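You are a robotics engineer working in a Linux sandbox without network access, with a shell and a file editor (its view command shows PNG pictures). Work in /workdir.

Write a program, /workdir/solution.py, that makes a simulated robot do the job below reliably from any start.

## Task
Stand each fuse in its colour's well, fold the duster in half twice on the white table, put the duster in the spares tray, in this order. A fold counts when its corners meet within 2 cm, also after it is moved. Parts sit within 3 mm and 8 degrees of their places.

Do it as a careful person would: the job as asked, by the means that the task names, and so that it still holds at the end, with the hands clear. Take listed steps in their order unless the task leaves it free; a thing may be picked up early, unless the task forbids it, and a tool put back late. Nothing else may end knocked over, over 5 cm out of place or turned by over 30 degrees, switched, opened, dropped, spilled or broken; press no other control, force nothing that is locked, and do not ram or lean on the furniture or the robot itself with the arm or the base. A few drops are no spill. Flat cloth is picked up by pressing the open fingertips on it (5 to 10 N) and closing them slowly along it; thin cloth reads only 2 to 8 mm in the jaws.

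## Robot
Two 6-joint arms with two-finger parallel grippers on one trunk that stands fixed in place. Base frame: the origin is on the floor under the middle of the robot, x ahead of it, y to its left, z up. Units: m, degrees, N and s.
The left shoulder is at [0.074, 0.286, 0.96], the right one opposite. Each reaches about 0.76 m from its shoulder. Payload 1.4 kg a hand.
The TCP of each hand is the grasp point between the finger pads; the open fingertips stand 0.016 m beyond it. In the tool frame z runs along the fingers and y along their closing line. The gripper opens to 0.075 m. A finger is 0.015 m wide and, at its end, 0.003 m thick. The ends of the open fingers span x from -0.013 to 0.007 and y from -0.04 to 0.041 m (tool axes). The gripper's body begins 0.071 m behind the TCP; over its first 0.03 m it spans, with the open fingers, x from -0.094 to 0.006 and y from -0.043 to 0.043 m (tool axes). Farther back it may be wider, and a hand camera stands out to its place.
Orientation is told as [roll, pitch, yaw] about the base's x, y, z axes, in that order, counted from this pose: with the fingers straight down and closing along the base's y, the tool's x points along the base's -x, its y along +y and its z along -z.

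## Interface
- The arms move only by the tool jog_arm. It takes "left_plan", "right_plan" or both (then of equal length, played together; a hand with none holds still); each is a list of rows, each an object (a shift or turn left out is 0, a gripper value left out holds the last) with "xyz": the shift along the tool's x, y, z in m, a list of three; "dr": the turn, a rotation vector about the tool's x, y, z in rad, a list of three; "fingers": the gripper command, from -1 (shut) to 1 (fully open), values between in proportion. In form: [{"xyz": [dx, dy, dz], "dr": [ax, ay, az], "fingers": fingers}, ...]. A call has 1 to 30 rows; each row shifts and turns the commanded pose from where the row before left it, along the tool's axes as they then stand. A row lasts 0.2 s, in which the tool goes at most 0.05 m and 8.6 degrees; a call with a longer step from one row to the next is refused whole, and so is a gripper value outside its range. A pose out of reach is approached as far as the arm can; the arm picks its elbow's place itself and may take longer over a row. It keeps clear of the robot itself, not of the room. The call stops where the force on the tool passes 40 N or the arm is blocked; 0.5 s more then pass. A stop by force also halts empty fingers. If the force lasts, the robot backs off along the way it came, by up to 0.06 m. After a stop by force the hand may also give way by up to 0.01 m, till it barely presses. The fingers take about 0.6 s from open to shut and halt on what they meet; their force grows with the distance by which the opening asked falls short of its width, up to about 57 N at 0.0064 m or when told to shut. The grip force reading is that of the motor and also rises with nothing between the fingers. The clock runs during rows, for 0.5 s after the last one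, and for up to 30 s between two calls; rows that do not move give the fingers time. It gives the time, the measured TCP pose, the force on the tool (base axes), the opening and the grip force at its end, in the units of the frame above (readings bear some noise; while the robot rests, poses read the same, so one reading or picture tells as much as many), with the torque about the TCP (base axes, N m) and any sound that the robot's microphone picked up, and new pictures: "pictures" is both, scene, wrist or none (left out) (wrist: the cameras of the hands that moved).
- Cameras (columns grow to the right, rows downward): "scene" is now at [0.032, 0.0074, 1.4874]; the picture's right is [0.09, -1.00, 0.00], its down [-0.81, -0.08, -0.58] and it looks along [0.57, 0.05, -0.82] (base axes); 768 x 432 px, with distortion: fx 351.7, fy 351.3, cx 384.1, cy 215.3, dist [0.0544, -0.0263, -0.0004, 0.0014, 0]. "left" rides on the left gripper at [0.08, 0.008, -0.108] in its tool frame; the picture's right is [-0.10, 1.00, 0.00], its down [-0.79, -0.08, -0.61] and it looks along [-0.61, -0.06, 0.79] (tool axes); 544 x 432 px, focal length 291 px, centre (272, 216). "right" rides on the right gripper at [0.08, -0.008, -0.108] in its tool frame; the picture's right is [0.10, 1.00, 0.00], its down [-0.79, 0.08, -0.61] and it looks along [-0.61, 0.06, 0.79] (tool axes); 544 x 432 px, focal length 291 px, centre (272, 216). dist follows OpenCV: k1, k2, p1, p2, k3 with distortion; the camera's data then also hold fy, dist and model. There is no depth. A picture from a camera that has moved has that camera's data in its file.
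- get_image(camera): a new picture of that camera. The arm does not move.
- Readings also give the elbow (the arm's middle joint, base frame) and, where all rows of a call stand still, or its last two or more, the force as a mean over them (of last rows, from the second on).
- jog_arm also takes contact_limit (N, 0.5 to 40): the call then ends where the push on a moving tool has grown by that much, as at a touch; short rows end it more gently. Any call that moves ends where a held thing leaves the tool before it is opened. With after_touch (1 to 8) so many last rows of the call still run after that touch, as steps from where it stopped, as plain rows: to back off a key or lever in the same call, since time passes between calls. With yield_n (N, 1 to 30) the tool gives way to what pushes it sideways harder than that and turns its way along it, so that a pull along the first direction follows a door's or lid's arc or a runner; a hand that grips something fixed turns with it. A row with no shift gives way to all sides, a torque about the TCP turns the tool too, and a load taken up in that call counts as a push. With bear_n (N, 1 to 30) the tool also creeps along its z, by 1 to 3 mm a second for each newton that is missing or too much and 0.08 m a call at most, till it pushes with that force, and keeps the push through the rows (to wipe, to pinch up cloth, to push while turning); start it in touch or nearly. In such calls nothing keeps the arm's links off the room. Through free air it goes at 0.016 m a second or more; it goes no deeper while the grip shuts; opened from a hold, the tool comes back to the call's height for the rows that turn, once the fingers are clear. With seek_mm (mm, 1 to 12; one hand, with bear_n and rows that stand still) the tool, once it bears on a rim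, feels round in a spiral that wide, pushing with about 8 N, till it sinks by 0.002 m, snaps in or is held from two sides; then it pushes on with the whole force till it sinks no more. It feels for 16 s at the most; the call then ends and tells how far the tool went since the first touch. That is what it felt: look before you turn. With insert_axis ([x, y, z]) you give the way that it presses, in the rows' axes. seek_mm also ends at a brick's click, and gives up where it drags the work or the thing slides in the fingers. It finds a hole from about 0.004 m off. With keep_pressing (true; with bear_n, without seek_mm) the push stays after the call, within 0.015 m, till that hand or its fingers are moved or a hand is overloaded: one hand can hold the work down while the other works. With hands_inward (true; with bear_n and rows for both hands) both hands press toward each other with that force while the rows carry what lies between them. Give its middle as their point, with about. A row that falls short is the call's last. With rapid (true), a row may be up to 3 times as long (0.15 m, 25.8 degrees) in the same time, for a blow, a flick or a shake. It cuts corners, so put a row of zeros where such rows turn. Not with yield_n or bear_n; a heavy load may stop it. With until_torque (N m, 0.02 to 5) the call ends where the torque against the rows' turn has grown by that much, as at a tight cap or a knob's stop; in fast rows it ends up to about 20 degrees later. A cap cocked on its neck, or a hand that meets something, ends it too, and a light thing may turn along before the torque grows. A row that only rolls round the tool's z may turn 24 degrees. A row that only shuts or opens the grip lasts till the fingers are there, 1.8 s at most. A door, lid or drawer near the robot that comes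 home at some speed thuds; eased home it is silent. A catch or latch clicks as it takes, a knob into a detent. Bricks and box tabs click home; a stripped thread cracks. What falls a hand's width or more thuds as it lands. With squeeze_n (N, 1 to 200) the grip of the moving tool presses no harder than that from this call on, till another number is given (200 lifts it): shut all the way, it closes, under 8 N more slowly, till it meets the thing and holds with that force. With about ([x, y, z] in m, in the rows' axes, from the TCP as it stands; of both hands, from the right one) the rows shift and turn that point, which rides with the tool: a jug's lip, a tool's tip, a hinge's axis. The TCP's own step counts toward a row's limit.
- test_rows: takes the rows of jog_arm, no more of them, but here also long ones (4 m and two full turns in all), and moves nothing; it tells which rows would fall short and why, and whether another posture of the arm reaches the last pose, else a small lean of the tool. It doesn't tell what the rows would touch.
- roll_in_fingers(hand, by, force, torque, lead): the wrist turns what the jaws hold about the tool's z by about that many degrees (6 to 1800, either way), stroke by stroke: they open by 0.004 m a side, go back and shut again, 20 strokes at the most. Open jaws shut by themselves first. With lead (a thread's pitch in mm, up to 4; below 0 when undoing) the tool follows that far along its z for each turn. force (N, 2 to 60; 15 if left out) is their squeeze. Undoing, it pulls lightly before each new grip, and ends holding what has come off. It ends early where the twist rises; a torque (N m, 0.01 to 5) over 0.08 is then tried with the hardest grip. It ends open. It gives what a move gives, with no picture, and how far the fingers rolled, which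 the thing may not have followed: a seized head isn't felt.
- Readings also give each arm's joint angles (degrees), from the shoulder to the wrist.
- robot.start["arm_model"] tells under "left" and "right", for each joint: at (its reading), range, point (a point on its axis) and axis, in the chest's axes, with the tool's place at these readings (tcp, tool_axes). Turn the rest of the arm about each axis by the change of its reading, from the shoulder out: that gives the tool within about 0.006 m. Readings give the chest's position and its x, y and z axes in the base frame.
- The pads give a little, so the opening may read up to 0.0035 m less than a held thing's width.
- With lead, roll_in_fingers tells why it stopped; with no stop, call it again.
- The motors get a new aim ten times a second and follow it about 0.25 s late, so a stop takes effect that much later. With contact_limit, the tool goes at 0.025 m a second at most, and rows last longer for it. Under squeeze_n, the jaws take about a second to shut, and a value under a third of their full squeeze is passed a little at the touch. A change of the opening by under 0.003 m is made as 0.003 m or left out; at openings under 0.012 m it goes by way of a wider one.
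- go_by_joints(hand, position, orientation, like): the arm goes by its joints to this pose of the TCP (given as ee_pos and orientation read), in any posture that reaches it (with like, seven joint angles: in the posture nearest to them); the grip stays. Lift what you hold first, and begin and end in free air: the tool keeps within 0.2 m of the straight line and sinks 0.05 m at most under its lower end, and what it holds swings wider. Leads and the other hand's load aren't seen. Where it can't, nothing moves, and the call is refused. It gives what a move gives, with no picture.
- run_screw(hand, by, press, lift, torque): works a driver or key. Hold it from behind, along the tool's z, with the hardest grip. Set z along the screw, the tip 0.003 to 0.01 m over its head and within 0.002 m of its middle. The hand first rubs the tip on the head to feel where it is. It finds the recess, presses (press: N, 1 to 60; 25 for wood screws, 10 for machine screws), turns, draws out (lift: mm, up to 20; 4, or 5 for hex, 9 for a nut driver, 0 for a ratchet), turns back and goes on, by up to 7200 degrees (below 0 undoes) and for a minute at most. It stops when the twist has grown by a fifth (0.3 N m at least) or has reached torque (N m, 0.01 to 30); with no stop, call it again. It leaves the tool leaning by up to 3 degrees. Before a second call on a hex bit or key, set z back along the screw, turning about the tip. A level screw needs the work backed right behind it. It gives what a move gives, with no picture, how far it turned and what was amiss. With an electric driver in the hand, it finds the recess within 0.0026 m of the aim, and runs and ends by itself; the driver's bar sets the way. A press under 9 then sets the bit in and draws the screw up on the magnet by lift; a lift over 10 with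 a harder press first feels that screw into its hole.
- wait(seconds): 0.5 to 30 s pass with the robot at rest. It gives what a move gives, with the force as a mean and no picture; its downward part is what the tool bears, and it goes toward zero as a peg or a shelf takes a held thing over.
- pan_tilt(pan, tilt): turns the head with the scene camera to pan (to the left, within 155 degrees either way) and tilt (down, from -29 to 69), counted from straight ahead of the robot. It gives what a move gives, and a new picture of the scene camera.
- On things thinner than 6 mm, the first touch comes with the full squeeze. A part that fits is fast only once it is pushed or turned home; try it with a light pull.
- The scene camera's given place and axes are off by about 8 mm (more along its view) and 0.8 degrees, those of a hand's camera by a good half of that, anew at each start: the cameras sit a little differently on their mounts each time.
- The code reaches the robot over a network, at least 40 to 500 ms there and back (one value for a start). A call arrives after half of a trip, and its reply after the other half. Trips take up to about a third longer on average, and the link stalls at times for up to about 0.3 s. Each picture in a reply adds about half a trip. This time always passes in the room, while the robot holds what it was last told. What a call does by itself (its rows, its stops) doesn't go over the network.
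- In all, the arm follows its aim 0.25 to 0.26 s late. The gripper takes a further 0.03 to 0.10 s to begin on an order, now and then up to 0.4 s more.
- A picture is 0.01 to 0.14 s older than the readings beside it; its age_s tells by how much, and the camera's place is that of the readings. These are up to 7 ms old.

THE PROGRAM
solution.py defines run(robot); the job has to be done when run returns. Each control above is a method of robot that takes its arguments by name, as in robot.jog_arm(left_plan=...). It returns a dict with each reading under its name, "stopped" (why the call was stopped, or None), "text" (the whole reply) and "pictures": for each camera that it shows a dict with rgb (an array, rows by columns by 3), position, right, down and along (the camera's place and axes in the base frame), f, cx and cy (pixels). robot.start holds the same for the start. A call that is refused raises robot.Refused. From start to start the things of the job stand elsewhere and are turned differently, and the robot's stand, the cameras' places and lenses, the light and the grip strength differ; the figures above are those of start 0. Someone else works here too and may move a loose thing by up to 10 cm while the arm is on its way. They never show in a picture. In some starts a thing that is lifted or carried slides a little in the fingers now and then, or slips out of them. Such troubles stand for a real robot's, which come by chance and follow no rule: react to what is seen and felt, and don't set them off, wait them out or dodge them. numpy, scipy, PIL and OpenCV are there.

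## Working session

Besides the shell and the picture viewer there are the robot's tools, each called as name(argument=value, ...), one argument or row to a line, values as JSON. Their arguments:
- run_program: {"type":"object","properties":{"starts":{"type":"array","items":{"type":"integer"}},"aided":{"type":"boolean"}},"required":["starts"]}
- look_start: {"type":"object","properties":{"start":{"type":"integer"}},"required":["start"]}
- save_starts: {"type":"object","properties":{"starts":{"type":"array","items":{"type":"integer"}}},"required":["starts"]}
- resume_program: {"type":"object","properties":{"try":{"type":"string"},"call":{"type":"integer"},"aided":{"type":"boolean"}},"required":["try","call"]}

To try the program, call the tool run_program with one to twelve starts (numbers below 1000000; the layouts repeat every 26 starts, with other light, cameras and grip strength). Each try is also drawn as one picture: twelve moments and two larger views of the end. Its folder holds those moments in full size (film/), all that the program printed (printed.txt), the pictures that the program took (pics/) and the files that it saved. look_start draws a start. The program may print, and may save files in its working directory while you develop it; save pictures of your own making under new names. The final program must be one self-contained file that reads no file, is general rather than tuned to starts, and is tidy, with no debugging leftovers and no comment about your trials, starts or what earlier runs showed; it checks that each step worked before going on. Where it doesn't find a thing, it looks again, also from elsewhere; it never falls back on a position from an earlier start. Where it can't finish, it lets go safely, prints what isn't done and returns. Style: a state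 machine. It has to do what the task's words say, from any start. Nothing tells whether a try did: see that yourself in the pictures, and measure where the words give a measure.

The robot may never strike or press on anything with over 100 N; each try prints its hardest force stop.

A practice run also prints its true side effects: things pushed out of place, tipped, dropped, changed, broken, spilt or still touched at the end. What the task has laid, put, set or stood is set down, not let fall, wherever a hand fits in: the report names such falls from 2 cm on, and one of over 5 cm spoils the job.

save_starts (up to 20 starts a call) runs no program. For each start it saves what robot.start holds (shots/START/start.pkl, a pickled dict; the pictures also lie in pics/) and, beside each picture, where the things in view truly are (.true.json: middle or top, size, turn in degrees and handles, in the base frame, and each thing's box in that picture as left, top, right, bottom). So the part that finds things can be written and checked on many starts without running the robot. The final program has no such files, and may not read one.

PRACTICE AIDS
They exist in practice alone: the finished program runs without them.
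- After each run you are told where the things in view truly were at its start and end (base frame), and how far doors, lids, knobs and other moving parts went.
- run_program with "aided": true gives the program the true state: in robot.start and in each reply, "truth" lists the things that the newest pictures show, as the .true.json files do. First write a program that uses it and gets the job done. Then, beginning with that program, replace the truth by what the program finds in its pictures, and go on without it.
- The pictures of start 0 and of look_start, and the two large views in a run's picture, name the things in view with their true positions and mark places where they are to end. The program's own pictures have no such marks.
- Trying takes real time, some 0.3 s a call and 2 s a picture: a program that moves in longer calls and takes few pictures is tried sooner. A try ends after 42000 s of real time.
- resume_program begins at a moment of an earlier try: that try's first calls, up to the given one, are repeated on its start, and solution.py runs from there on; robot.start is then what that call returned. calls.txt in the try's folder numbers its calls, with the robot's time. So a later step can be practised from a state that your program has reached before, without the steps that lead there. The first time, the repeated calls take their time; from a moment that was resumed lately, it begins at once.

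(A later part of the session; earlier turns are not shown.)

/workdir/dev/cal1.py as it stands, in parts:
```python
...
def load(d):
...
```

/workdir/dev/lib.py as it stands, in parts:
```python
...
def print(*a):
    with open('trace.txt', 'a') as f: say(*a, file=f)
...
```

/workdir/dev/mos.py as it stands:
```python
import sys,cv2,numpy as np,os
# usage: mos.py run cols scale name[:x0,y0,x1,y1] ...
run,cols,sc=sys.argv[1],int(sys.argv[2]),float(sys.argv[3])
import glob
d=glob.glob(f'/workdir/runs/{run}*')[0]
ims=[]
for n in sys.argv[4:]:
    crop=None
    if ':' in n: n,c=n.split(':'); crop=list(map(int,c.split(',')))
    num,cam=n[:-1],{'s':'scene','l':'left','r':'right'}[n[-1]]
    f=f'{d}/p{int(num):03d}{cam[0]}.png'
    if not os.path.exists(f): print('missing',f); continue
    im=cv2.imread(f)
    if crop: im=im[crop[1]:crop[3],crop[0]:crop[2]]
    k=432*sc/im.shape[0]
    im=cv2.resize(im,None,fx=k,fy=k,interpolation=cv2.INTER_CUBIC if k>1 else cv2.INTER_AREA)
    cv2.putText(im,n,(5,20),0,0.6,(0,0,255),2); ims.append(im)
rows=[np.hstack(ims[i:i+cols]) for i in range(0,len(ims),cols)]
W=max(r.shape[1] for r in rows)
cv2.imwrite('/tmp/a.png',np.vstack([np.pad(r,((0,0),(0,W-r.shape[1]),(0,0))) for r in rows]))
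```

```bash
cd /workdir && cat src/d_cloth_vision.py dev/x7.py dev/x9.py dev/x10.py dev/show.sh dev/cmp.sh
```

```text
# ------------------------------------------------------------------------------------ the duster

class Corner:
    """A square corner of the duster's outline: its tip, the way that it points, and how plain it is."""

    def __init__(self, tip, bearing, plainness=1.0):
        self.tip, self.bearing, self.plainness = np.asarray(tip, float), float(bearing), plainness

    def inside(self, depth):
        return self.tip - depth * toward(self.bearing)


class Outline:
    """The duster as one picture shows it, laid onto a level plane."""

    def __init__(self, view, middle, half=0.45, cell=0.0015):
        self.plan = Plan(middle, half, cell)
        self.rgb, self.seen = view.sample(self.plan.points), view.shows(self.plan.points, 2)
        red, green, blue = np.moveaxis(view.rgb.astype(np.float32), 2, 0)
        orange = ndimage.binary_dilation(colour_masks(view.rgb)['orange'] & (blue < 0.7 * red))
        warmth = view.sample(self.plan.points, (red - blue) * orange) * self.seen
        plain = cv2.dilate(warmth, np.ones((7, 7), np.uint8))
        labels, count = ndimage.label((warmth > 0.5 * plain) & (warmth > 25))
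        sizes = np.bincount(labels.ravel(), minlength=2)[1:]
        self.mask = ndimage.binary_fill_holes(labels == 1 + sizes.argmax())
        self.area = self.mask.sum() * cell ** 2
        rims = cv2.findContours(self.mask.astype(np.uint8), cv2.RETR_EXTERNAL, cv2.CHAIN_APPROX_NONE)[0]
        self.rim = self.plan.point(rims[0][:, 0]) if rims else np.zeros((0, 3))

    def corners(self, side=0.03):
        """The places where two straight edges of this length meet squarely, the plainest first."""
        count, found = int(side / self.plan.cell), []
        if len(self.rim) < 6 * count:
            return found
        before, after = np.roll(self.rim, count, 0) - self.rim, np.roll(self.rim, -count, 0) - self.rim
        bend = np.arctan2(np.cross(before, after)[:, 2], (before * after).sum(1)) % (2 * np.pi)
        for index in np.nonzero((bend == ndimage.minimum_filter1d(bend, count, mode='wrap'))
                                & (bend < 2.2))[0]:
            lines = []
            for way in (-1, 1):
                points = self.rim[(index + way * np.arange(3, count + 1)) % len(self.rim), :2]
                _, spread, axes = np.linalg.svd(points - points.mean(0), full_matrices=False)
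                along = axes[0] * np.sign(axes[0] @ (points[-1] - points[0]))
                lines.append((points.mean(0), along, spread[1] / np.sqrt(len(points))))
            (first, one, rough), (second, other, rougher) = lines
            angle = np.degrees(np.arccos(np.clip(one @ other, -1, 1)))
            if abs(angle - 90) < 35:
                tip = first + one * np.linalg.solve(np.array([one, -other]).T, second - first)[0]
                tip = at_level(tip, self.rim[0, 2])
                misfit = np.array([(angle - 90) / 20, rough / 0.0012, rougher / 0.0012,
                                   gap(tip, self.rim[index]) / 0.006])
                found.append(Corner(tip, heading(-one - other), np.exp(-0.5 * misfit @ misfit)))
        return sorted(found, key=lambda corner: -corner.plainness)
def quad(self, view, middle):
    o = Outline(view, middle)
    (cx, cy), (w, h), a = cv2.minAreaRect(o.rim[:, :2].astype(np.float32))
    b = wrapped(a - self.bench[1], 90) + self.bench[1]
    u, v = o.rim @ toward(b), o.rim @ toward(b + 90)
    c = {}
    for name, su, sv in (('fl', 1, 1), ('fr', 1, -1), ('nl', -1, 1), ('nr', -1, -1)):
        c[name] = o.rim[np.argmax(su * u + sv * v)]
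    note('quad', b, np.ptp(u), np.ptp(v), o.area, c)
    return b, c
def second(self):
    rig = self.rig
    share, inset, height = eval(VARIANT)
    b, c = quad(self, rig.look('scene'), self.tray.point(0.1, 0.45)); truth(self)
    h = 'left'
    # own look at both ends
    for end, sv in (('r', -1), ('l', 1)):
        mid = (c['f' + end] + c['n' + end]) / 2
        rig.travel({h: within_reach(h, *tip_pose(mid + 0.11 * UP - 0.03 * toward(b), tool(b)))}, self.level(0.1), opening=0.05)
        view = rig.look(h)
        k = near_corner(self, view, Corner(c['f' + end], b + 45 * sv))
        shift = k.tip - c['f' + end]
        c['f' + end] = k.tip; c['n' + end] = c['n' + end] + shift
    edge = c['fl'] + share * (c['nl'] - c['fl'])
    point = edge - 0.018 * toward(b + 90)
    axes = turn(np.radians(3) * toward(b + 180)) @ pinch_axes(h, point, b, 180)
    goal = tip_pose(point + 0.014 * UP, axes)
    rig.move({h: [goal]}, step=0.015); rig.arrive({h: goal}, passes=1)
    rig.look(h)
    rig.move({h: [tip_pose(point, axes), pressed(h, point, axes, 4)]}, step=0.006, onward=True)
    status(self, 'pressed', [h])
    rig.jog({h: [{'fingers': fingers(w)} for w in (0.042, 0.034, 0.026, 0.018, 0)]})
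    status(self, 'closed', [h]); rig.look(h); truth(self)
    rig.move({h: [tip_pose(point + 0.03 * UP - 0.005 * toward(b + 90), axes)]}, step=0.012, onward=True)
    status(self, 'lifted', [h]); rig.look(h); rig.look('scene'); truth(self)
    land = c['fr'] + share * (c['nr'] - c['fr']) + inset * toward(b + 90)
    start = edge - 0.04 * toward(b + 90)
    hinge, r, d = (start + land) / 2, gap(start, land) / 2, unit(flat(land - start))
    arc = [within_reach(h, *tip_pose(hinge - r * np.cos(a) * d + 0.8 * r * np.sin(a) * UP, tool(b))) for a in np.radians([30, 50, 70, 90, 110, 130, 150])]
    rig.move({h: arc[:4]}, step=0.015); rig.look('scene'); rig.look(h); truth(self, 'top')
    rig.move({h: arc[4:] + [within_reach(h, *tip_pose(land + height * UP, tool(b)))]}, step=0.015); status(self, 'aimed', [h]); note(land)
    rig.look('scene'); rig.look(h); truth(self, 'aimed')
    p, a = rig.pose(h)
    rig.move({h: [within_reach(h, p + 0.015 * d + 0.006 * UP, a), within_reach(h, p + 0.04 * d + 0.06 * UP, a)]}, step=0.007, opening=0.04)
    rig.look(h); self.park(); rig.look('scene'); truth(self, 'free')
    return self.third
def third(self): return None
Job.second, Job.third = second, third
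HAND_BALLS = np.array([[x, y, -0.09, 0.022] for x in (-0.075, -0.045, -0.012) for y in (-0.03, 0, 0.03)]
                      + [[-0.044, 0, -0.13, 0.035], [-0.044, 0, -0.17, 0.035], [0.085, 0, -0.115, 0.028],
                         [0.03, 0, -0.13, 0.015], [0, 0, 0, 0.012], [-0.015, 0, -0.04, 0.022]])
def balls(hand, position, axes):
    _, _, points = posture(hand, position, axes)
    arm = np.linspace(points[3], points[2], 5)
    return np.vstack([np.c_[position + HAND_BALLS[:, :3] @ axes.T, HAND_BALLS[:, 3]], np.c_[arm, np.full(5, 0.04)]])
def clearance(left, right):
    a, b = balls('left', *left), balls('right', *right)
    return (np.linalg.norm(a[:, None, :3] - b[:, :3], axis=2) - a[:, 3:] - b[:, 3]).min()
def spread_of():
    c = np.array(TRUTH['duster']['own_corners']); return 1e3 * max(np.linalg.norm(a - b) for a in c for b in c)
def leaned(hand, point, yaw, first=0):
    for lean in range(first, 44, 2):
        if all(reachable(hand, *tip_pose(point + rise * UP, tool(yaw, lean)), elbow=30) for rise in (0, 0.02)): return tool(yaw, lean)
    return tool(yaw, 42)
def close_in(self, edges, outs, axes, opening, force):
    """edges: edge points; outs: outward unit vectors"""
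    rig = self.rig
    def at(h, w): return edges[h] + (0.007 - opening + w / 2) * outs[h]
    goals = {h: tip_pose(at(h, opening) + 0.016 * UP, axes[h]) for h in edges}
    rig.move({h: [g] for h, g in goals.items()}, step=0.015); rig.arrive(goals, passes=1)
    rig.move({h: [tip_pose(at(h, opening), axes[h]), pressed(h, at(h, opening), axes[h], force)] for h in edges}, step=0.006, onward=True)
    status(self, 'pressed', edges)
    widths = [*np.linspace(opening, 0.018, 5)[1:], 0]
    plans = {h: rig.rows(h, [rig.aim[h][0]] + [rig.models[h].reading_for(*pressed(h, at(h, max(w, 0.006)), axes[h], force)) for w in widths]) for h in edges}
    for plan in plans.values():
        for row, w in zip(plan, widths): row['fingers'] = fingers(w)
        plan += [{}] * 2
    rig.jog(plans); status(self, 'closed', edges)
    return {h: at(h, 0.006) for h in edges}
def second(self):
    rig = self.rig
    V = dict(yl=-30, yr=45, opening=0.05, rise=0.85, low=0.014, force=5, tilt=6, over=0.0, sweep=0.04, open=0.02, lr=30); V.update(eval('dict(%s)' % VARIANT)); globals().update({'v_' + k: x for k, x in V.items()})
    b, c = quad(self, rig.look('scene'), self.tray.point(0.1, 0.45))
    f, l = toward(b), toward(b + 90)
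    yaw = {'left': b + v_yl, 'right': b + v_yr}
    outs = {h: toward(yaw[h] + 90) for h in HANDS}
    tips = {'left': Corner(c['fl'], b + 45), 'right': Corner(c['nl'], b + 135)}
    axes = {h: turn(np.radians(v_tilt) * toward(yaw[h] + 180)) @ leaned(h, tips[h].tip, yaw[h], v_lr * (h == 'right')) for h in HANDS}
    goals = {h: within_reach(h, *tip_pose(tips[h].tip - 0.018 * outs[h] + 0.05 * UP, axes[h])) for h in HANDS}
    note('clear', clearance(*goals.values()))
    rig.travel(goals, self.level(0.1), opening=v_opening)
    tips = {h: near_corner(self, rig.look(h), tips[h]) for h in HANDS}
    edges = {'left': tips['left'].tip - 0.014 * f - 0.002 * l, 'right': tips['right'].tip + 0.004 * f}
    held = close_in(self, edges, outs, axes, v_opening, v_force)
    note('clear', clearance(*[rig.pose(h) for h in HANDS])); truth(self)
    routes, land = {}, {}
    for h, end in zip(HANDS, ('fr', 'nr')):
        o = tips[h].tip - held[h]
        land[h] = held[h] - l * ((held[h] - c[end]) @ l - o @ l + v_over) + f * ((c['fr'] - c['fl']) @ f)
        hinge, r = (held[h] + land[h]) / 2, gap(held[h], land[h]) / 2; e = unit(flat(land[h] - held[h]))
        last = leaned(h, land[h], yaw[h], v_lr * (h == 'right')); rot = turn_between(axes[h], last)
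        routes[h] = [within_reach(h, *tip_pose(hinge - r * np.cos(a) * e + v_rise * r * np.sin(a) * UP, turn(a / np.pi * rot) @ axes[h])) for a in np.radians([15, 30, 50, 70, 90, 110, 130, 150])] + [tip_pose(land[h] + v_low * UP, last)]
        axes[h] = last
    note('clear', [clearance(*p) for p in zip(*routes.values())])
    rig.move({h: r[:5] for h, r in routes.items()}, step=0.015, onward=True); status(self, 'top'); rig.look('scene')
    rig.move({h: r[5:] for h, r in routes.items()}, step=0.015); status(self, 'aimed'); note(land)
    rig.look('left'); rig.look('right'); truth(self, 'aimed')
    rig.move({h: [within_reach(h, *tip_pose(land[h] + v_low * UP - s * v_sweep * l + z * UP, axes[h])) for s, z in ((0.25, 0), (1, 0.003), (1.1, 0.06))] for h in HANDS}, step=0.007, opening=v_open)
    rig.look('left'); self.park(); rig.look('scene'); truth(self, 'free'); note('spread', spread_of())
    return self.third
Job.second = second
def edge_pinch(self, h, edge, out, axes, opening=0.05, force=4):
    rig = self.rig
    point = edge + (0.007 - opening / 2) * out
    goal = tip_pose(point + 0.016 * UP, axes)
    rig.move({h: [goal]}, step=0.015); rig.arrive({h: goal}, passes=1)
    rig.move({h: [tip_pose(point, axes), pressed(h, point, axes, force)]}, step=0.006, onward=True)
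    rig.jog({h: [{'fingers': fingers(w)} for w in (*np.linspace(opening, 0.018, 5)[1:], 0)]})
    status(self, 'closed', [h])
    return point
def second(self):
    rig = self.rig
    V = dict(mode='hang', side=0.014, lean=26, low=0.016, drag=0.03); V.update(eval('dict(%s)' % VARIANT)); globals().update({'v_' + k: x for k, x in V.items()})
    b, c = quad(self, rig.look('scene'), self.tray.point(0.1, 0.45))
    f, l = toward(b), toward(b + 90)
    e = 'r' if v_mode == 'hang' else 'l'; sv = -1 if e == 'r' else 1
    yaw = {'left': b - 90, 'right': b + 90}; outs = {'left': f, 'right': -f}
    tips = {'left': Corner(c['f' + e], b + 45 * sv), 'right': Corner(c['n' + e], b + 135 * sv)}
    axes, held = {}, {}
    for h in HANDS:
        axes[h] = turn(np.radians(3) * np.cross(UP, outs[h])) @ leaned(h, tips[h].tip, yaw[h], v_lean)
        rig.travel({h: within_reach(h, *tip_pose(tips[h].tip - 0.018 * outs[h] - sv * 0.02 * l + 0.06 * UP, axes[h]))}, self.level(0.1), opening=0.05)
        tips[h] = near_corner(self, rig.look(h), tips[h])
        held[h] = edge_pinch(self, h, tips[h].tip - sv * v_side * l, outs[h], axes[h])
        if h == 'left': rig.move({h: [tip_pose(held[h] - 0.02 * f + 0.004 * UP, axes[h])]}, step=0.008, onward=True)
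    note('clear', clearance(*[rig.pose(h) for h in HANDS])); truth(self)
    mid = (held['left'] + held['right']) / 2
    def go(points, **kw):
        routes = {h: [within_reach(h, *tip_pose(mid + 0.06 * outs[h] + s * l + z * UP, axes[h])) for s, z in points] for h in HANDS}
        note('clear', min(clearance(*p) for p in zip(*routes.values())))
        rig.move(routes, **kw); status(self, 'moved')
    if v_mode == 'hang':
        go([(0.0, 0.03), (0.03, 0.15), (0.04, 0.28), (0.04, 0.37)], step=0.025); still(self, 3); rig.look('scene'); truth(self, 'hang')
        go([(0.06, 0.335)] + ramp((0.06, 0.335), (0.27, 0.15), 4) + [(0.27 + v_drag, 0.15)], step=0.02); rig.look('scene'); rig.look('left'); truth(self, 'laid')
    self.two = mid, f, l, axes, outs, b
    return self.back
def back(self):
    rig = self.rig; mid, f, l, axes, outs, b = self.two
    own = np.array(TRUTH['duster']['own_corners']); low = own[own[:, 2].argsort()[:2]].mean(0); up = own[own[:, 2].argsort()[2:]].mean(0)
    target = at_level(low + tip_of(self, 'left') - up, self.level(0)); note('target', target)
    land = {'left': target + 0.014 * l - 0.04 * f, 'right': target + 0.014 * l - 0.155 * f}
    routes = {h: [within_reach(h, *tip_pose(land[h] + 0.17 * l + r * (-np.cos(a) * l + np.sin(a) * UP), axes[h])) for a, r in zip(np.radians([100, 80, 60, 40, 20]), (0.15, 0.155, 0.158, 0.16, 0.165))] + [within_reach(h, *tip_pose(land[h] + v_low * UP, axes[h]))] for h in HANDS}
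    rig.move(routes, step=0.015); status(self, 'aimed'); truth(self); rig.look('left'); truth(self, 'aimed')
    rig.move({h: [within_reach(h, rig.pose(h)[0] + s * outs[h] + z * UP, rig.pose(h)[1]) for s, z in ((0.015, 0.006), (0.02, 0.06))] for h in HANDS}, step=0.007, opening=0.04)
    self.park(); rig.look('scene'); truth(self, 'free'); note('spread', spread_of())
    return self.third
Job.second, Job.back = second, back
#!/bin/bash
# show.sh RUN cols scale [scene crop]: trace + all pictures
d=$(ls -d /workdir/runs/$1* | head -1); cut -c1-200 $d/trace.txt | grep -v ' pic '
python /workdir/dev/mos.py $(basename $d) $2 $3 $(ls $d | grep '^p[0-9]*[lrs].png' | sed 's/^p//; s/.png//' | sed "s/s$/s:${4:-200,70,580,370}/")
#!/bin/bash
# cmp.sh scale crop RUN...: one row of pictures per run + truth lines
sc=$1; crop=$2; shift; shift; i=0
for r in "$@"; do d=$(ls -d /workdir/runs/$r* | head -1); echo "== $r"; grep -h "TRUTH\|closed\|spread\|!\|Trace\|Error" $d/trace.txt | cut -c1-150
python /workdir/dev/mos.py $(basename $d) 9 $sc $(ls $d | grep '^p[0-9]*[lrs].png' | tail -n +${SKIP:-2} | sed 's/^p//; s/.png//' | sed "s/s$/s:$crop/"); cp /tmp/a.png /tmp/row$i.png; i=$((i+1)); done
python -c "
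import cv2,numpy as np
r=[cv2.imread(f'/tmp/row{k}.png') for k in range($i)]; W=max(a.shape[1] for a in r)
cv2.imwrite('/tmp/a.png',np.vstack([np.pad(i,((0,0),(0,W-i.shape[1]),(0,0))) for i in r]))"
```

```bash
cd /workdir && cat src/e_job.py src/f_cloth_job.py src/z_main.py; cat dev/x6.py dev/build.py dev/wrap.py
```

```text
# ------------------------------------------------------------------------------------- the job

PARKED = {'left': np.array([0.27, 0.46, 0.96]), 'right': np.array([0.27, -0.48, 0.96])}
# Views of the wells for calibrating: yaw, lean to the left, distance, slant.
RING_VIEWS = {'right': ((0, 0, 0.28, 17), (55, 0, 0.24, 17), (95, 0, 0.25, 17), (-55, 0, 0.24, 17),
                        (0, 16, 0.24, 17), (0, -16, 0.24, 17)),
              'left': ((-60, 0, 0.42, 24), (-110, 0, 0.34, 24), (-70, 0, 0.30, 20), (-15, 0, 0.34, 24))}
FUSE_OPENING = 0.042


def fuse_hold(fuse, axes):
    """The TCP for gripping a standing fuse: as deep as its well lets the fingers go."""
    return fuse.top - 0.017 * UP - axes @ [-0.004, 0.0, -0.001]


class Job:
    """The state machine. Each state is a method that does a step and returns the next state."""

    def __init__(self, robot):
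        self.rig, self.tries = Rig(robot), collections.Counter()
        self.tray = None
        self.loose, self.seated = {}, set()
        self.fuse = self.grasp = self.held = None
        self.to_do = ['stand the fuses in their wells', 'fold the duster twice',
                      'put the duster in the tray']

    def run(self, state):
        while state:
            try:
                state = state()
            except (Trouble, self.rig.robot.Refused) as trouble:
                print('Stopped:', trouble)
                state = None if state == self.give_up else self.give_up
        print('Not done: ' + '; '.join(self.to_do) if self.to_do else 'The job is done.')

    def attempt(self, what, limit):
        self.tries[what] += 1
        if self.tries[what] > limit:
            raise Trouble(f'could not {what}')
        return self.tries[what]

    def level(self, height):
        return self.tray.table + height

    def park(self, hands=HANDS):
        away = {hand: (PARKED[hand], tool(0)) for hand in hands
                if np.linalg.norm(self.rig.pose(hand)[0] - PARKED[hand]) > 0.03}
        if away:
            self.rig.travel(away, self.level(0.14) if self.tray else PARKED['left'][2] - 0.02)

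    def give_up(self):
        """Set down what the hands hold, let go and draw back."""
        for hand in HANDS:
            if self.tray and 0.001 < self.rig.opening(hand) < 0.025:
                position, axes = self.rig.pose(hand)
                self.rig.move({hand: [(at_level(position, self.level(0.02)), axes)]}, contact_limit=4)
            self.rig.grip([hand], FUSE_OPENING)
        self.park()

    # -------------------------------------------------------------------------- calibration

    def find_tray(self):
        attempt = self.attempt('find the tray', 6)
        self.tray = None
        self.park()
        self.rig.grip(HANDS, FULL_OPENING)
        if attempt > 1:
            pan, tilt = self.rig.robot.start['head pan, tilt']
            self.rig.robot.pan_tilt(pan=pan + (-12, 6, -25)[attempt % 3],
                                    tilt=min(tilt + (4, -6)[attempt % 2], 68))
        view = self.rig.picture('scene')
        self.tray = tray_from_rings(view, find_rings(view))
        return self.calibrate if self.tray else self.find_tray

    def calibrate(self):
        rig, shots, tips, whole = self.rig, [], {}, None
        scene = rig.picture('scene')
        for hand in ('right', 'left'):
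            for yaw, lean, distance, slant in RING_VIEWS[hand]:
                pose = viewpoint(hand, self.tray.origin, tool(yaw, lean, 90), distance,
                                 self.level(0.13), slant)
                if pose:
                    rig.travel({hand: pose}, self.level(0.13))
                    view = rig.picture(hand)
                    rings = find_rings(view, self.tray)
                    shots.append((hand, view, *rig.reading(hand), rings))
                    if len(rings) == len(COLOURS):
                        whole = whole or tray_from_rings(view, rings)
            self.park([hand])
            view, (position, axes) = rig.picture(hand), rig.reading(hand)
            ground = np.max([view.rgb] + [shot[1].rgb for shot in shots if shot[0] == hand], 0)
            pixels = fingertip_pixels(ground, view.project(position + OPEN_APEXES @ axes.T))
            if pixels is not None:
                tips[hand] = view, position, axes, pixels
        if whole is None or len(tips) < 2:
            return self.find_tray
        models, head_errors, tray, misfit = calibrate(
            [shot for shot in shots if shot[4]], tips, (scene, find_rings(scene, whole)), whole)
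        note('calibrated', misfit, [len(shot[4]) for shot in shots], tray.origin, tray.yaw)
        if misfit > 2:
            return self.find_tray
        rig.models, rig.head_errors, self.tray = models, head_errors, tray
        return self.survey_fuses

    # -------------------------------------------------------------------------------- fuses

    def seat(self, colour):
        """A fuse as it stands in its well."""
        well = self.tray.well(colour)
        return Fuse(colour, at_level(well, self.level(WELL_FLOOR + FUSE_LENGTH / 2)), UP, well[2])

    def is_seated(self, view, colour):
        seat = self.seat(colour)
        seen = seat.fitted(view, 0.003 * np.eye(3)[:2], reaches=(3, 2))
        hole = view.sample(self.tray.well(colour) + circle(0.5 * WELL_RADIUS, 8)[0])
        if colour_name(hole):
            note('seated?', colour, colour_name(hole), seen.support(view), gap(seen.middle, seat.middle))
        return (colour_name(hole) == colour and seen.support(view) > 0.2
                and gap(seen.middle, seat.middle) < 0.005)

    def note_fuses(self, view, middle, half):
        """Take note of the loose fuses that stand round about a place; tells their colours."""
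        found = {}
        for support, fuse in standing_fuses(view, at_level(middle, self.level(FUSE_LENGTH)), half):
            if (support > 0.38 and fuse.colour not in self.seated
                    and self.tray.clearance(fuse.middle) > 0.004):
                found.setdefault(fuse.colour, fuse)
        self.loose.update(found)
        return set(found)

    def survey_fuses(self):
        """See from the head which fuses are in their wells and where the others are."""
        self.park()
        view = self.rig.look('scene')
        self.tray = locate_tray(view, self.tray) or self.tray
        self.seated = {colour for colour in COLOURS if self.is_seated(view, colour)}
        self.loose = {}
        if len(self.seated) == len(COLOURS):
            self.to_do.remove('stand the fuses in their wells')
            return self.survey_duster
        self.note_fuses(view, self.tray.point(0, 0.05), 0.36)
        note('survey', self.seated, {c: f.middle for c, f in self.loose.items()})
        return self.choose_fuse if len(self.loose) + len(self.seated) == len(COLOURS) \
            else self.search_fuses

    def search_fuses(self):
        """Look for the fuses that the head doesn't see with the right hand's camera."""
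        self.attempt('find all the fuses', 12)
        for depth, left in ((-0.1, 0.0), (-0.1, -0.14), (-0.1, 0.16), (0.05, 0.22), (0.05, -0.16)):
            target = self.tray.point(depth, left)
            poses = [viewpoint('right', target, tool(yaw), 0.28, self.level(0.13), 20)
                     for yaw in (0, 45, -45, 80)]
            if any(poses) and len(self.loose) + len(self.seated) < len(COLOURS):
                self.rig.travel({'right': next(filter(None, poses))}, self.level(0.13))
                view = self.rig.look('right')
                self.seated |= {colour for colour in COLOURS if self.is_seated(view, colour)}
                self.note_fuses(view, target, 0.25)
        return self.choose_fuse if self.loose else self.survey_fuses

    def obstacles(self, colour):
        """The middles of the fuses other than this one."""
        others = [fuse for c, fuse in self.loose.items() if c != colour]
        return np.array([fuse.middle for fuse in others + [self.seat(c) for c in self.seated]]
                        ).reshape(-1, 3)

    def plan_grasp(self, fuse):
        """The cost, and the tool axes for picking a fuse up and for standing it in its well."""
        others = self.obstacles(fuse.colour)

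        def cost(fuse, yaw, lean, opening):
            axes = tool(yaw, lean)
            position, top = fuse_hold(fuse, axes), fuse.top
            if not (reachable('right', position, axes) and reachable('right', position + 0.06 * UP, axes)):
                return np.inf
            ahead, aside = (others - top) @ toward(yaw), np.abs((others - top) @ toward(yaw + 90))
            room = np.hypot(np.maximum(np.abs(ahead - 0.008) - 0.02, 0),
                            np.maximum(aside - opening / 2 - 0.012, 0)) - FUSE_RADIUS
            return 6000 * max(0, 0.012 - room.min(initial=1)) + 0.1 * abs(yaw - 10)

        best = np.inf, None, None
        for lean in range(0, 37, 4):
            picks = {yaw: cost(fuse, yaw, lean, FUSE_OPENING) for yaw in range(-90, 121, 10)}
            puts = {yaw: cost(self.seat(fuse.colour), yaw, lean, 0.034) + 0.2 * abs(yaw - self.tray.yaw)
                    for yaw in range(-60, 91, 10)}
            pick, put = min(picks, key=picks.get), min(puts, key=puts.get)
            if picks[pick] + puts[put] + lean < best[0]:
                best = picks[pick] + puts[put] + lean, tool(pick, lean), tool(put, lean)
        return best

    def choose_fuse(self):
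        costs = {colour: self.plan_grasp(fuse)[0] + 200 * self.tray.clearance(fuse.middle)
                 + 40 * self.tries[f'pick up the {colour} fuse'] for colour, fuse in self.loose.items()}
        self.fuse = self.loose[min(costs, key=costs.get)]
        return self.approach_fuse

    def approach_fuse(self):
        """Hover over the fuse and see it from close by, till it is where the hand goes down."""
        rig, colour = self.rig, self.fuse.colour
        self.attempt(f'pick up the {colour} fuse', 10)
        cost, *self.grasp = self.plan_grasp(self.fuse)
        if cost == np.inf:
            raise Trouble(f'the {colour} fuse is out of reach')
        hover = fuse_hold(self.fuse, self.grasp[0]) + 0.06 * UP, self.grasp[0]
        rig.travel({'right': hover}, self.level(0.11), opening=FUSE_OPENING)
        view = rig.look('right')
        if colour not in self.note_fuses(view, self.fuse.middle, 0.13):
            return self.survey_fuses
        moved, self.fuse = gap(self.fuse.middle, self.loose[colour].middle), self.loose[colour]
        note('fuse', colour, self.fuse.middle, 'moved', moved)
        return self.approach_fuse if moved > 0.012 else self.grasp_fuse

    def grasp_fuse(self):
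        rig, axes = self.rig, self.grasp[0]
        position = fuse_hold(self.fuse, axes)
        rig.arrive({'right': (position + 0.04 * UP, axes)})
        if rig.move({'right': [(position, axes)]}, step=0.01, onward=True, contact_limit=8):
            rig.jog({'right': [{'fingers': fingers(2 * FUSE_RADIUS + 0.005)}, {'fingers': -1}]})
            if self.holds_fuse():
                position, axes = rig.pose('right')
                note('grasped', (self.fuse.top - position) @ axes, rig.opening('right'))
                self.held = Fuse(self.fuse.colour, (self.fuse.middle - position) @ axes * [1, 0, 1],
                                 axes[2] * [1, 0, 1])
                return self.carry_fuse
        return self.withdraw

    def holds_fuse(self):
        return abs(self.rig.opening('right') - 2 * FUSE_RADIUS + 0.001) < 0.004

    def withdraw(self):
        """Open the fingers and rise straight up, clear of the fuses."""
        self.rig.grip(['right'], 0.034 if self.rig.opening('right') < 0.03 else FUSE_OPENING)
        position, axes = self.rig.pose('right')
        self.rig.move({'right': [(at_level(position, max(position[2] + 0.05, self.level(0.1))), axes)]},
                      step=0.015)
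        return self.survey_fuses

    def in_hand(self):
        """The held fuse, in the base frame."""
        position, axes = self.rig.pose('right')
        return Fuse(self.held.colour, position + axes @ self.held.middle, axes @ self.held.axis)

    def upright_at(self, foot, axes):
        """The pose, near these axes, that holds the fuse upright with its foot at a point."""
        axes = turn(np.cross(axes @ self.held.axis, UP)) @ axes
        return foot - axes @ self.held.foot, axes

    def carry_fuse(self):
        """Take the fuse to its well: low where the way is free, else over the other fuses."""
        start, well = self.fuse.foot, self.tray.well(self.fuse.colour)
        others = self.obstacles(self.fuse.colour)

        def free(way):
            points = np.concatenate([np.linspace(a, b, 20) for a, b in zip(way, way[1:])])
            return np.linalg.norm(flat(points[:, None] - others), axis=2).min(initial=1) > 0.038

        ways = [[start, well]] + [[start, well - depth * toward(self.tray.yaw), well]
                                  for depth in (0.05, 0.09, -0.05)]
        way = next(filter(free, ways), None)
        points = np.concatenate([np.linspace(a, b, 2 + int(gap(a, b) / 0.012))[1:]
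                                 for a, b in itertools.pairwise([start] + (way or ways[0]))])
        depth, _ = self.tray.local(points)
        ground = np.where(depth > 0.01, TRAY_HEIGHT, WELL_TOP)
        ground = np.clip(ground + 0.02 - self.tray.clearance(points), 0, ground) if way else FUSE_LENGTH + 0.004
        points[:, 2] = self.level(ground + 0.012)
        rotation = turn_between(*self.grasp)
        route = [within_reach('right', *self.upright_at(point, turn(share * rotation) @ self.grasp[0]))
                 for point, share in zip(points, np.linspace(0, 1, len(points)))]
        route.append(self.upright_at(well + 0.012 * UP, self.grasp[1]))
        self.rig.move({'right': route}, step=0.02)
        return self.aim_fuse if self.holds_fuse() else self.withdraw

    def aim_fuse(self):
        """See how the fuse sits in the fingers, and where its well is."""
        self.attempt(f'get the {self.fuse.colour} fuse into its well', 8)
        view, expected = self.rig.look('right'), self.in_hand()
        position, axes = self.rig.pose('right')
        seen = held_fuse(view, expected, axes)
        note('in hand', seen.support(view), (seen.foot - expected.foot) @ axes,
             np.degrees(np.cross(expected.axis, seen.axis)) @ axes)
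        if seen.support(view) > 0.3:
            self.held = Fuse(seen.colour, (seen.middle - position) @ axes, seen.axis @ axes)
        tray = locate_tray(view, self.tray)
        if tray is None:
            self.rig.shift('right', 0.06 * UP)
            tray = locate_tray(self.rig.look('scene'), self.tray)
            if tray is None:
                return self.aim_fuse
        moved, self.tray = gap(tray.well(seen.colour), self.tray.well(seen.colour)), tray
        note('tray moved', moved)
        if moved < 0.012:
            return self.insert_fuse
        self.fuse = self.in_hand()
        self.grasp[0] = self.rig.pose('right')[1]
        return self.carry_fuse

    def insert_fuse(self):
        rig, colour = self.rig, self.fuse.colour
        well = self.tray.well(colour)
        floor = at_level(well, self.level(WELL_FLOOR))
        rig.arrive({'right': self.upright_at(well + 0.004 * UP, self.grasp[1])}, 0.0007, 4)
        rig.move({'right': [self.upright_at(floor - 0.003 * UP, self.grasp[1])]}, step=0.006, onward=True)
        note('  lowered', 1e3 * (self.in_hand().foot - floor), rig.reply['right_wrist_force'])
        if not self.holds_fuse():
            return self.withdraw
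        if 0.003 < self.in_hand().foot[2] - floor[2] < 0.013:
            rig.move({'right': [self.upright_at(floor - 0.016 * UP, self.grasp[1])]}, step=0.006,
                     onward=True)
            note('  pushed', 1e3 * (self.in_hand().foot - floor), rig.reply['right_wrist_force'])
        if self.in_hand().foot[2] > floor[2] + 0.008:
            rig.move({'right': [self.upright_at(well + 0.012 * UP, self.grasp[1])]}, step=0.012,
                     onward=True)
            return self.aim_fuse
        return self.withdraw


    # ------------------------------------------------------------------------------- duster

    def survey_duster(self):
        return None


def run(robot):
    job = Job(robot)
    job.run(job.find_tray)
def fold2(self):
    rig, yaws = self.rig, self.yaws
    inset, height = eval(VARIANT)
    free = {}
    for h in HANDS:
        cs = Outline(rig.look(h), spot(self, 0.13, 0.18 * SIDE[h], 0), 0.2, 0.001).corners()
        free[h] = next(c for c in cs if abs(wrapped(c.bearing - self.bench[1] - 45 * SIDE[h])) < 30); note('free', h, free[h].tip, free[h].bearing, free[h].plainness)
    truth(self, 'laid')
    b = heading(free['left'].tip - free['right'].tip) - 90
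    def landing(h): return free[h].tip - inset * toward(b + 45 * SIDE[h]) + height * UP
    axes = {h: within_reach(h, *tip_pose(landing(h), tool(b - 45 * SIDE[h])))[1] for h in HANDS}
    routes = {}
    for h in HANDS:
        hinge = at_level(landing(h), self.level(0.003)) - 0.158 * toward(b)
        routes[h] = [within_reach(h, *tip_pose(hinge + r * (np.cos(a) * toward(b) + np.sin(a) * UP), axes[h])) for a, r in zip(np.radians([100, 80, 60, 40, 20]), (0.135, 0.14, 0.143, 0.147, 0.152))]
    rig.move(routes, step=0.015); status(self, 'over')
    for h in HANDS: free[h] = near_corner(self, rig.look(h), free[h])
    truth(self, 'over')
    b = heading(free['left'].tip - free['right'].tip) - 90
    rig.move({h: [tip_pose(landing(h), axes[h])] for h in HANDS}, step=0.006); status(self, 'aimed'); note([landing(h) for h in HANDS])
    for h in HANDS: free[h] = near_corner(self, rig.look(h), free[h])
    truth(self, 'aimed')
    rig.move({h: [(rig.pose(h)[0] + 0.015 * toward(b + 45 * SIDE[h]) + 0.006 * UP, axes[h]), (rig.pose(h)[0] + 0.02 * toward(b + 45 * SIDE[h]) + 0.05 * UP, axes[h])] for h in HANDS}, step=0.007, opening=0.04)
    for h in HANDS: rig.look(h)
    self.park(); rig.look('scene'); truth(self, 'free')
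    return self.second
Job.fold2 = fold2
"""build.py [final] | [resume=RUN:CALL] [start=state] [stop=state] [extra=file]"""
import sys,glob,re,ast,pickle
opt=dict((a.split('=',1)+[''])[:2] for a in sys.argv[1:])
parts=[open(f).read() for f in sorted(glob.glob('/workdir/src/[a-y]_*.py'))]
src=''.join(parts)
if 'final' in opt:
    src+=open('/workdir/src/z_main.py').read()
    drop=set()
    for n in ast.walk(ast.parse(src)):
        if isinstance(n,ast.Expr) and isinstance(n.value,ast.Call) and getattr(n.value.func,'id','')=='note': drop|=set(range(n.lineno,n.end_lineno+1))
    src=''.join(l for i,l in enumerate(src.splitlines(True),1) if i not in drop)
else:
    if 'extra' in opt: src+=''.join('\n'+open('/workdir/dev/'+f+'.py').read() for f in opt['extra'].split(','))
    blobs={}
    for item in filter(None,opt.get('resume','').split(',')):
        r,c=item.split(':'); d=(glob.glob(f'/workdir/runs/{r}') or glob.glob(f'/workdir/runs/{r}*'))[0]
        rows=[l.split() for l in open(d+'/states.txt')]
        row=[x for x in rows if (x[0]==c or x[1]==c)][-1 if c.isdigit() else 0]; call=int(row[0])
        L=pickle.load(open(d+'/log.pkl','rb')); call=max([k for k in L if k<=call and 'clock' in L[k][2]] or [call]); key=L[call][2]['clock'] if call in L else float(row[3])
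        blobs[key]=(call,row[2]); print('resume',d[9:],'call',call,row[1])
    src+=open('/workdir/dev/wrap.py').read()+f"\nRESUME={blobs!r}\nSTART_STATE={opt.get('start')!r}\nSTOP_STATE={opt.get('stop')!r}\nVARIANT={opt.get('v')!r}\n"
compile(src,'solution.py','exec'); open('/workdir/solution.py','w').write(src); print(len(src.splitlines()),'lines')


# ---- development wrapper
import pickle, base64, time, zlib, traceback
np.set_printoptions(precision=4, suppress=True, linewidth=200)
def _fmt(a):
    if isinstance(a, (float, np.floating)): return '%.4g' % a
    if isinstance(a, np.ndarray): return '[' + ' '.join(_fmt(x) if a.ndim > 1 else '%g' % round(float(x), 4) for x in a) + ']'
    if isinstance(a, dict): return '{' + ', '.join(f'{k}: {_fmt(v)}' for k, v in a.items()) + '}'
    if isinstance(a, (list, tuple)): return '(' + ', '.join(_fmt(v) for v in a) + ')'
    return str(a)
def note(*a):
    with open('trace.txt', 'a') as f: f.write(' '.join(_fmt(x) for x in a) + '\n')
TRUTH = {}
class Spy:
    def __init__(s, robot, n=0):
        s._r, s.n, s.start, s.Refused, s.log, s.rig = robot, n, robot.start, robot.Refused, {}, None
        for t in robot.start.get('truth') or []: TRUTH[t['name']] = t
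    def __getattr__(s, name):
        def call(**kw):
            s.n += 1
            r = getattr(s._r, name)(**kw)
            for c, p in (r.get('pictures') or {}).items(): cv2.imwrite(f'p{s.n:03d}{c[0]}.png', p['rgb'][:, :, ::-1]); note(f'  #{s.n} pic {c}')
            for t in r.get('truth') or []: TRUTH[t['name']] = t
            s.log[s.n] = (name, kw, {k: ({c: {a: b for a, b in p.items() if a != 'rgb'} for c, p in v.items()} if k == 'pictures' else v) for k, v in r.items()})
            extra = [l[:170] for l in r['text'].split('\n') if l and not any(l.startswith(k) for k in ('clock', 'left_', 'right_', 'chest', 'head', 'left joints', 'right joints'))]
            if name == 'jog_arm' and extra: note(f'  #{s.n} !', *extra)
            return r
        return call
def run(robot):
    call, blob = RESUME[min(RESUME, key=lambda t: abs(t - robot.start['clock']))] if RESUME else (0, '')
    spy = Spy(robot, call); job = Job(spy); state = 'find_tray'
    if RESUME:
        state, saved, rig = _load(blob)
        job.__dict__.update(saved); job.rig.__dict__.update(rig)
    state = START_STATE or state
    def traced(f):
        def g():
            note(f"#{spy.n} t={job.rig.reply['clock']:.0f} {f.__name__}")
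            with open('states.txt', 'a') as out: out.write(f'{spy.n} {f.__name__} ' + _dump((f.__name__, {k: v for k, v in job.__dict__.items() if k != 'rig' and not callable(v)}, {k: v for k, v in job.rig.__dict__.items() if k not in ('robot', 'reply')})) + f" {job.rig.reply['clock']}\n")
            if f.__name__ == STOP_STATE: return None
            nxt = f()
            return nxt and traced(nxt)
        return g
    try: job.run(traced(getattr(job, state)))
    except Exception as e: note(traceback.format_exc()); print('CRASH', repr(e)[:200])
    finally: pickle.dump(spy.log, open('log.pkl', 'wb'))
import io
class _P(pickle.Pickler):
    def persistent_id(s, o):
        return o.__name__ if isinstance(o, type) and globals().get(o.__name__) is o and o.__module__ == Job.__module__ else None
    def reducer_override(s, o):
        return NotImplemented
class _U(pickle.Unpickler):
    def persistent_load(s, name): return globals()[name]
def _dump(x):
    b = io.BytesIO(); _P(b, 2).dump(x); return base64.b64encode(zlib.compress(b.getvalue())).decode()
def _load(text): return _U(io.BytesIO(zlib.decompress(base64.b64decode(text)))).load()
```

View /workdir/start0/pics/000_scene.png

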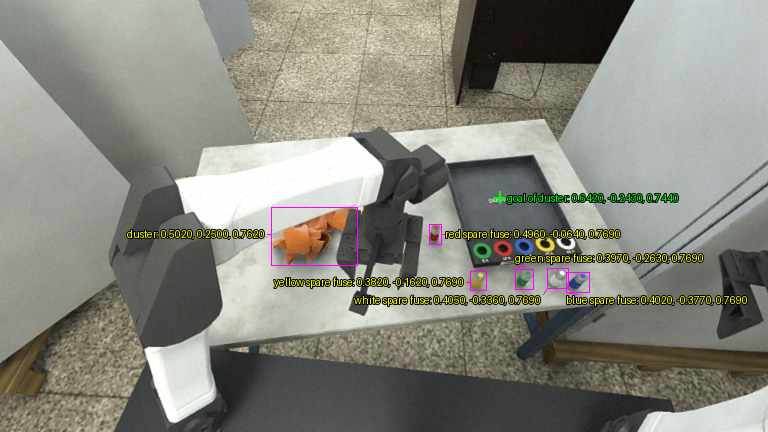

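```bash
cd /workdir && cat dev/x8.py | sed -n 1,70p; bash dev/show.sh 024 4 0.7 | cut -c1-190
```

```text
def spread_of():
    c = np.array(TRUTH['duster']['own_corners']); return 1e3 * max(np.linalg.norm(a - b) for a in c for b in c)
def second(self):
    rig = self.rig; h = 'left'
    V = dict(mode='edge', along=0.025, opening=0.05, inset=0.018, back=0.04, rise=0.9, low=0.012, force=4); V.update(eval('dict(%s)' % VARIANT)); globals().update({'v_' + k: x for k, x in V.items()})
    b, c = quad(self, rig.look('scene'), self.tray.point(0.1, 0.45))
    d = toward(b - 90); fwd = toward(b)
    if v_mode == 'centre':
        point = (c['fl'] + c['fr']) / 2 - v_along * fwd; axes = tool(b)
    else:
        axes = turn(np.radians(3) * toward(b + 180)) @ tool(b)
        point = c['fl'] - 0.003 * toward(b + 90) - v_along * fwd + v_inset * d
    goal = tip_pose(point + 0.02 * UP, axes)
    rig.travel({h: goal}, self.level(0.06), opening=v_opening); rig.arrive({h: goal}, passes=1)
    rig.move({h: [tip_pose(point, axes), pressed(h, point, axes, v_force)]}, step=0.006, onward=True)
    rig.jog({h: [{'fingers': fingers(w)} for w in (*np.arange(v_opening - 0.008, 0.015, -0.008), 0)]})
    status(self, 'closed', [h])
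    if v_mode == 'centre':
        rig.move({h: [within_reach(h, *tip_pose(point + z * UP, axes)) for z in (0.08, 0.14, 0.185)]}, step=0.012, onward=True)
        rig.look('scene'); truth(self)
        rig.move({h: [within_reach(h, *tip_pose(point + z * UP - s * d, axes)) for z, s in ((0.17, 0.03), (0.08, 0.16), (0.03, 0.24), (0.012, 0.26))]}, step=0.012)
        rig.look('scene'); truth(self); rig.grip([h], 0.05); rig.shift(h, 0.08 * UP)
    else:
        land = c['fr'] - v_along * fwd - v_back * d + 0.014 * toward(b + 90)
        start = point + 0.02 * d
        hinge, r = (start + land) / 2, gap(start, land) / 2; e = unit(flat(land - start))
        arc = [within_reach(h, *tip_pose(hinge - r * np.cos(a) * e + v_rise * r * np.sin(a) * UP, tool(b))) for a in np.radians([15, 30, 50, 70, 90, 110, 130, 150])]
        rig.move({h: arc[:5]}, step=0.015, onward=True); rig.look('scene')
        rig.move({h: arc[5:] + [within_reach(h, *tip_pose(land + v_low * UP, tool(b)))]}, step=0.015)
        rig.look(h); truth(self, 'aimed')
        rig.move({h: [within_reach(h, *tip_pose(land + v_low * UP + s * d, tool(b))) for s in (0.01, 0.03, 0.05)]}, step=0.007, opening=0.02)
        rig.look(h); rig.shift(h, 0.07 * UP)
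    self.park(); rig.look('scene'); truth(self, 'free'); note('spread', spread_of())
    return None
Job.second = second
#190 t=344 second
quad 10.87 0.1965 0.3892 0.07228 {fl: [0.4717 0.251 0.738], fr: [0.5452 -0.1075 0.738], nl: [0.2992 0.2285 0.738], nr: [0.3652 -0.151 0.738]}
   arrive {left: [1.6007 1.0206 -0.6725]} ([-0.6 0.6 0.2])
   closed left [419.479 58.7766 2.3633] w 0.0032 53.5 F (-1.3, -0.1, 7.7)
TRUTH  [[0.475 0.224 0.741] [0.524 -0.075 0.743] [0.541 -0.074 0.741] [0.458 0.237 0.741]] 0.44 0.773 {}
  #197 ! left hand out of reach, approached as far as the arm can: row 17 (row 17: joint 4 at its end (1 is at the shoulder); short by 0.008 m and 0.0 degrees)
   lifted left [420.506 56.7264 178.392] w 0.0032 52.8 F (-0.2, 0.7, -0.6)
TRUTH  [[0.505 0.108 0.778] [0.489 0.077 0.759] [0.504 0.092 0.751] [0.494 0.088 0.754]] 0.09 0.94 {}
TRUTH  [[0.497 0.189 0.741] [0.483 0.142 0.742] [0.502 0.15 0.743] [0.477 0.147 0.741]] 0.26 0.775 {}
TRUTH free [[0.497 0.189 0.741] [0.483 0.141 0.742] [0.502 0.15 0.743] [0.478 0.147 0.741]] 0.27 0.771 {}
#207 t=372 third
```

View /tmp/a.png

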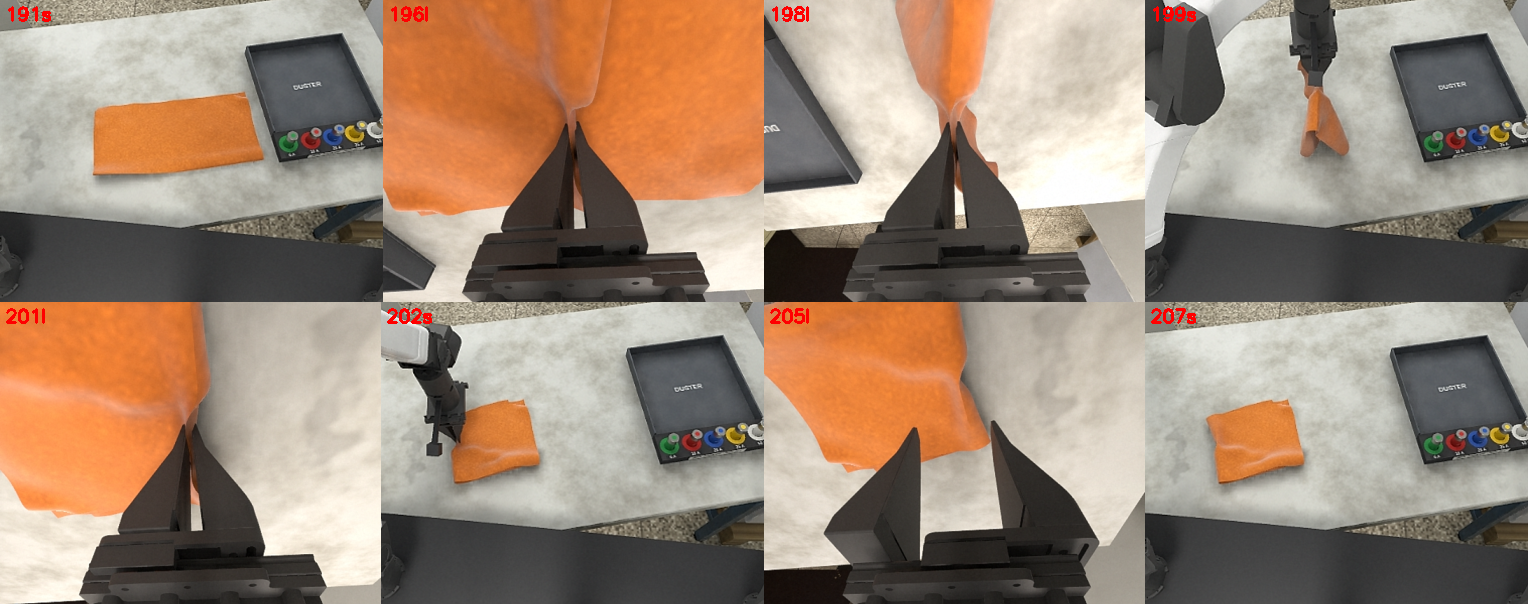

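```bash
cd /workdir
python - <<'E'
import pickle,json,glob,numpy as np
T=pickle.load(open('dev/trays.pkl','rb'))
for s in range(26):
    o,yaw=T[s]; f=json.load(open(glob.glob(f'shots/{s}/pics/*scene*.true.json')[0]))
    things=f if isinstance(f,list) else f.get('things',f)
    u=np.array([np.cos(np.radians(yaw)),np.sin(np.radians(yaw))]); v=np.array([-u[1],u[0]])
    out=[]
    for t in things:
        c=np.array(t.get('centre') or t.get('top') or [0,0,0])[:2]-o[:2]
        if 'fuse' in t['name'] and c@v>0.14: out.append((round(c@u,2),round(c@v,2)))
        if t['name']=='duster': d=(round(c@u,2),round(c@v,2))
    print(s,o[:2].round(2),round(yaw),'duster',*d,'left fuses',*[f'{a} {b}' for a,b in out])
E
ls runs/018_start10 | head -40; nproc
```

```text
0 [ 0.49 -0.28] 13 duster 0.13 0.51 left fuses 0.06 0.21
1 [ 0.42 -0.34] 9 duster 0.13 0.51 left fuses -0.08 0.23
2 [ 0.5  -0.26] 15 duster 0.13 0.51 left fuses 0.03 0.21
3 [ 0.39 -0.32] 4 duster 0.13 0.51 left fuses -0.11 0.16
4 [ 0.41 -0.31] 12 duster 0.13 0.51 left fuses -0.1 0.15 -0.07 0.22
5 [ 0.38 -0.36] 6 duster 0.13 0.51 left fuses 0.05 0.2
6 [ 0.35 -0.37] 4 duster 0.13 0.51 left fuses -0.06 0.19 -0.09 0.15
7 [ 0.44 -0.27] 15 duster 0.13 0.51 left fuses -0.04 0.22
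8 [ 0.42 -0.21] 16 duster 0.12 0.51 left fuses -0.1 0.15
9 [ 0.38 -0.34] 8 duster 0.13 0.51 left fuses -0.07 0.23 -0.1 0.16
10 [ 0.42 -0.29] 15 duster 0.13 0.51 left fuses -0.08 0.2
11 [ 0.44 -0.32] 14 duster 0.13 0.51 left fuses -0.02 0.22
12 [ 0.39 -0.28] 10 duster 0.13 0.51 left fuses -0.07 0.16
13 [ 0.45 -0.32] 15 duster 0.13 0.51 left fuses -0.01 0.22 -0.09 0.23
14 [ 0.42 -0.33] 11 duster 0.13 0.51 left fuses -0.03 0.23 -0.09 0.16
15 [ 0.43 -0.3 ] 15 duster 0.13 0.51 left fuses -0.07 0.24
16 [ 0.42 -0.29] 15 duster 0.13 0.51 left fuses -0.1 0.2
17 [ 0.44 -0.32] 14 duster 0.12 0.51 left fuses -0.02 0.22
18 [ 0.4  -0.29] 11 duster 0.13 0.51 left fuses -0.11 0.19
19 [ 0.4  -0.35] 7 duster 0.13 0.51 left fuses -0.02 0.21 -0.1 0.18
20 [ 0.42 -0.31] 12 duster 0.13 0.51 left fuses 0.04 0.21
21 [ 0.36 -0.35] 5 duster 0.13 0.51 left fuses -0.05 0.23 -0.11 0.2
22 [ 0.46 -0.26] 17 duster 0.13 0.51 left fuses -0.05 0.18
23 [ 0.52 -0.28] 9 duster 0.13 0.51 left fuses -0.02 0.25 -0.07 0.17
24 [ 0.45 -0.29] 14 duster 0.12 0.51 left fuses 0.03 0.22
25 [ 0.39 -0.32] 8 duster 0.13 0.51 left fuses -0.07 0.19
calls.txt
film
film.png
log.pkl
p164s.png
p166l.png
p167r.png
pics
printed.txt
solution.py
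states.txt
trace.txt
2
```

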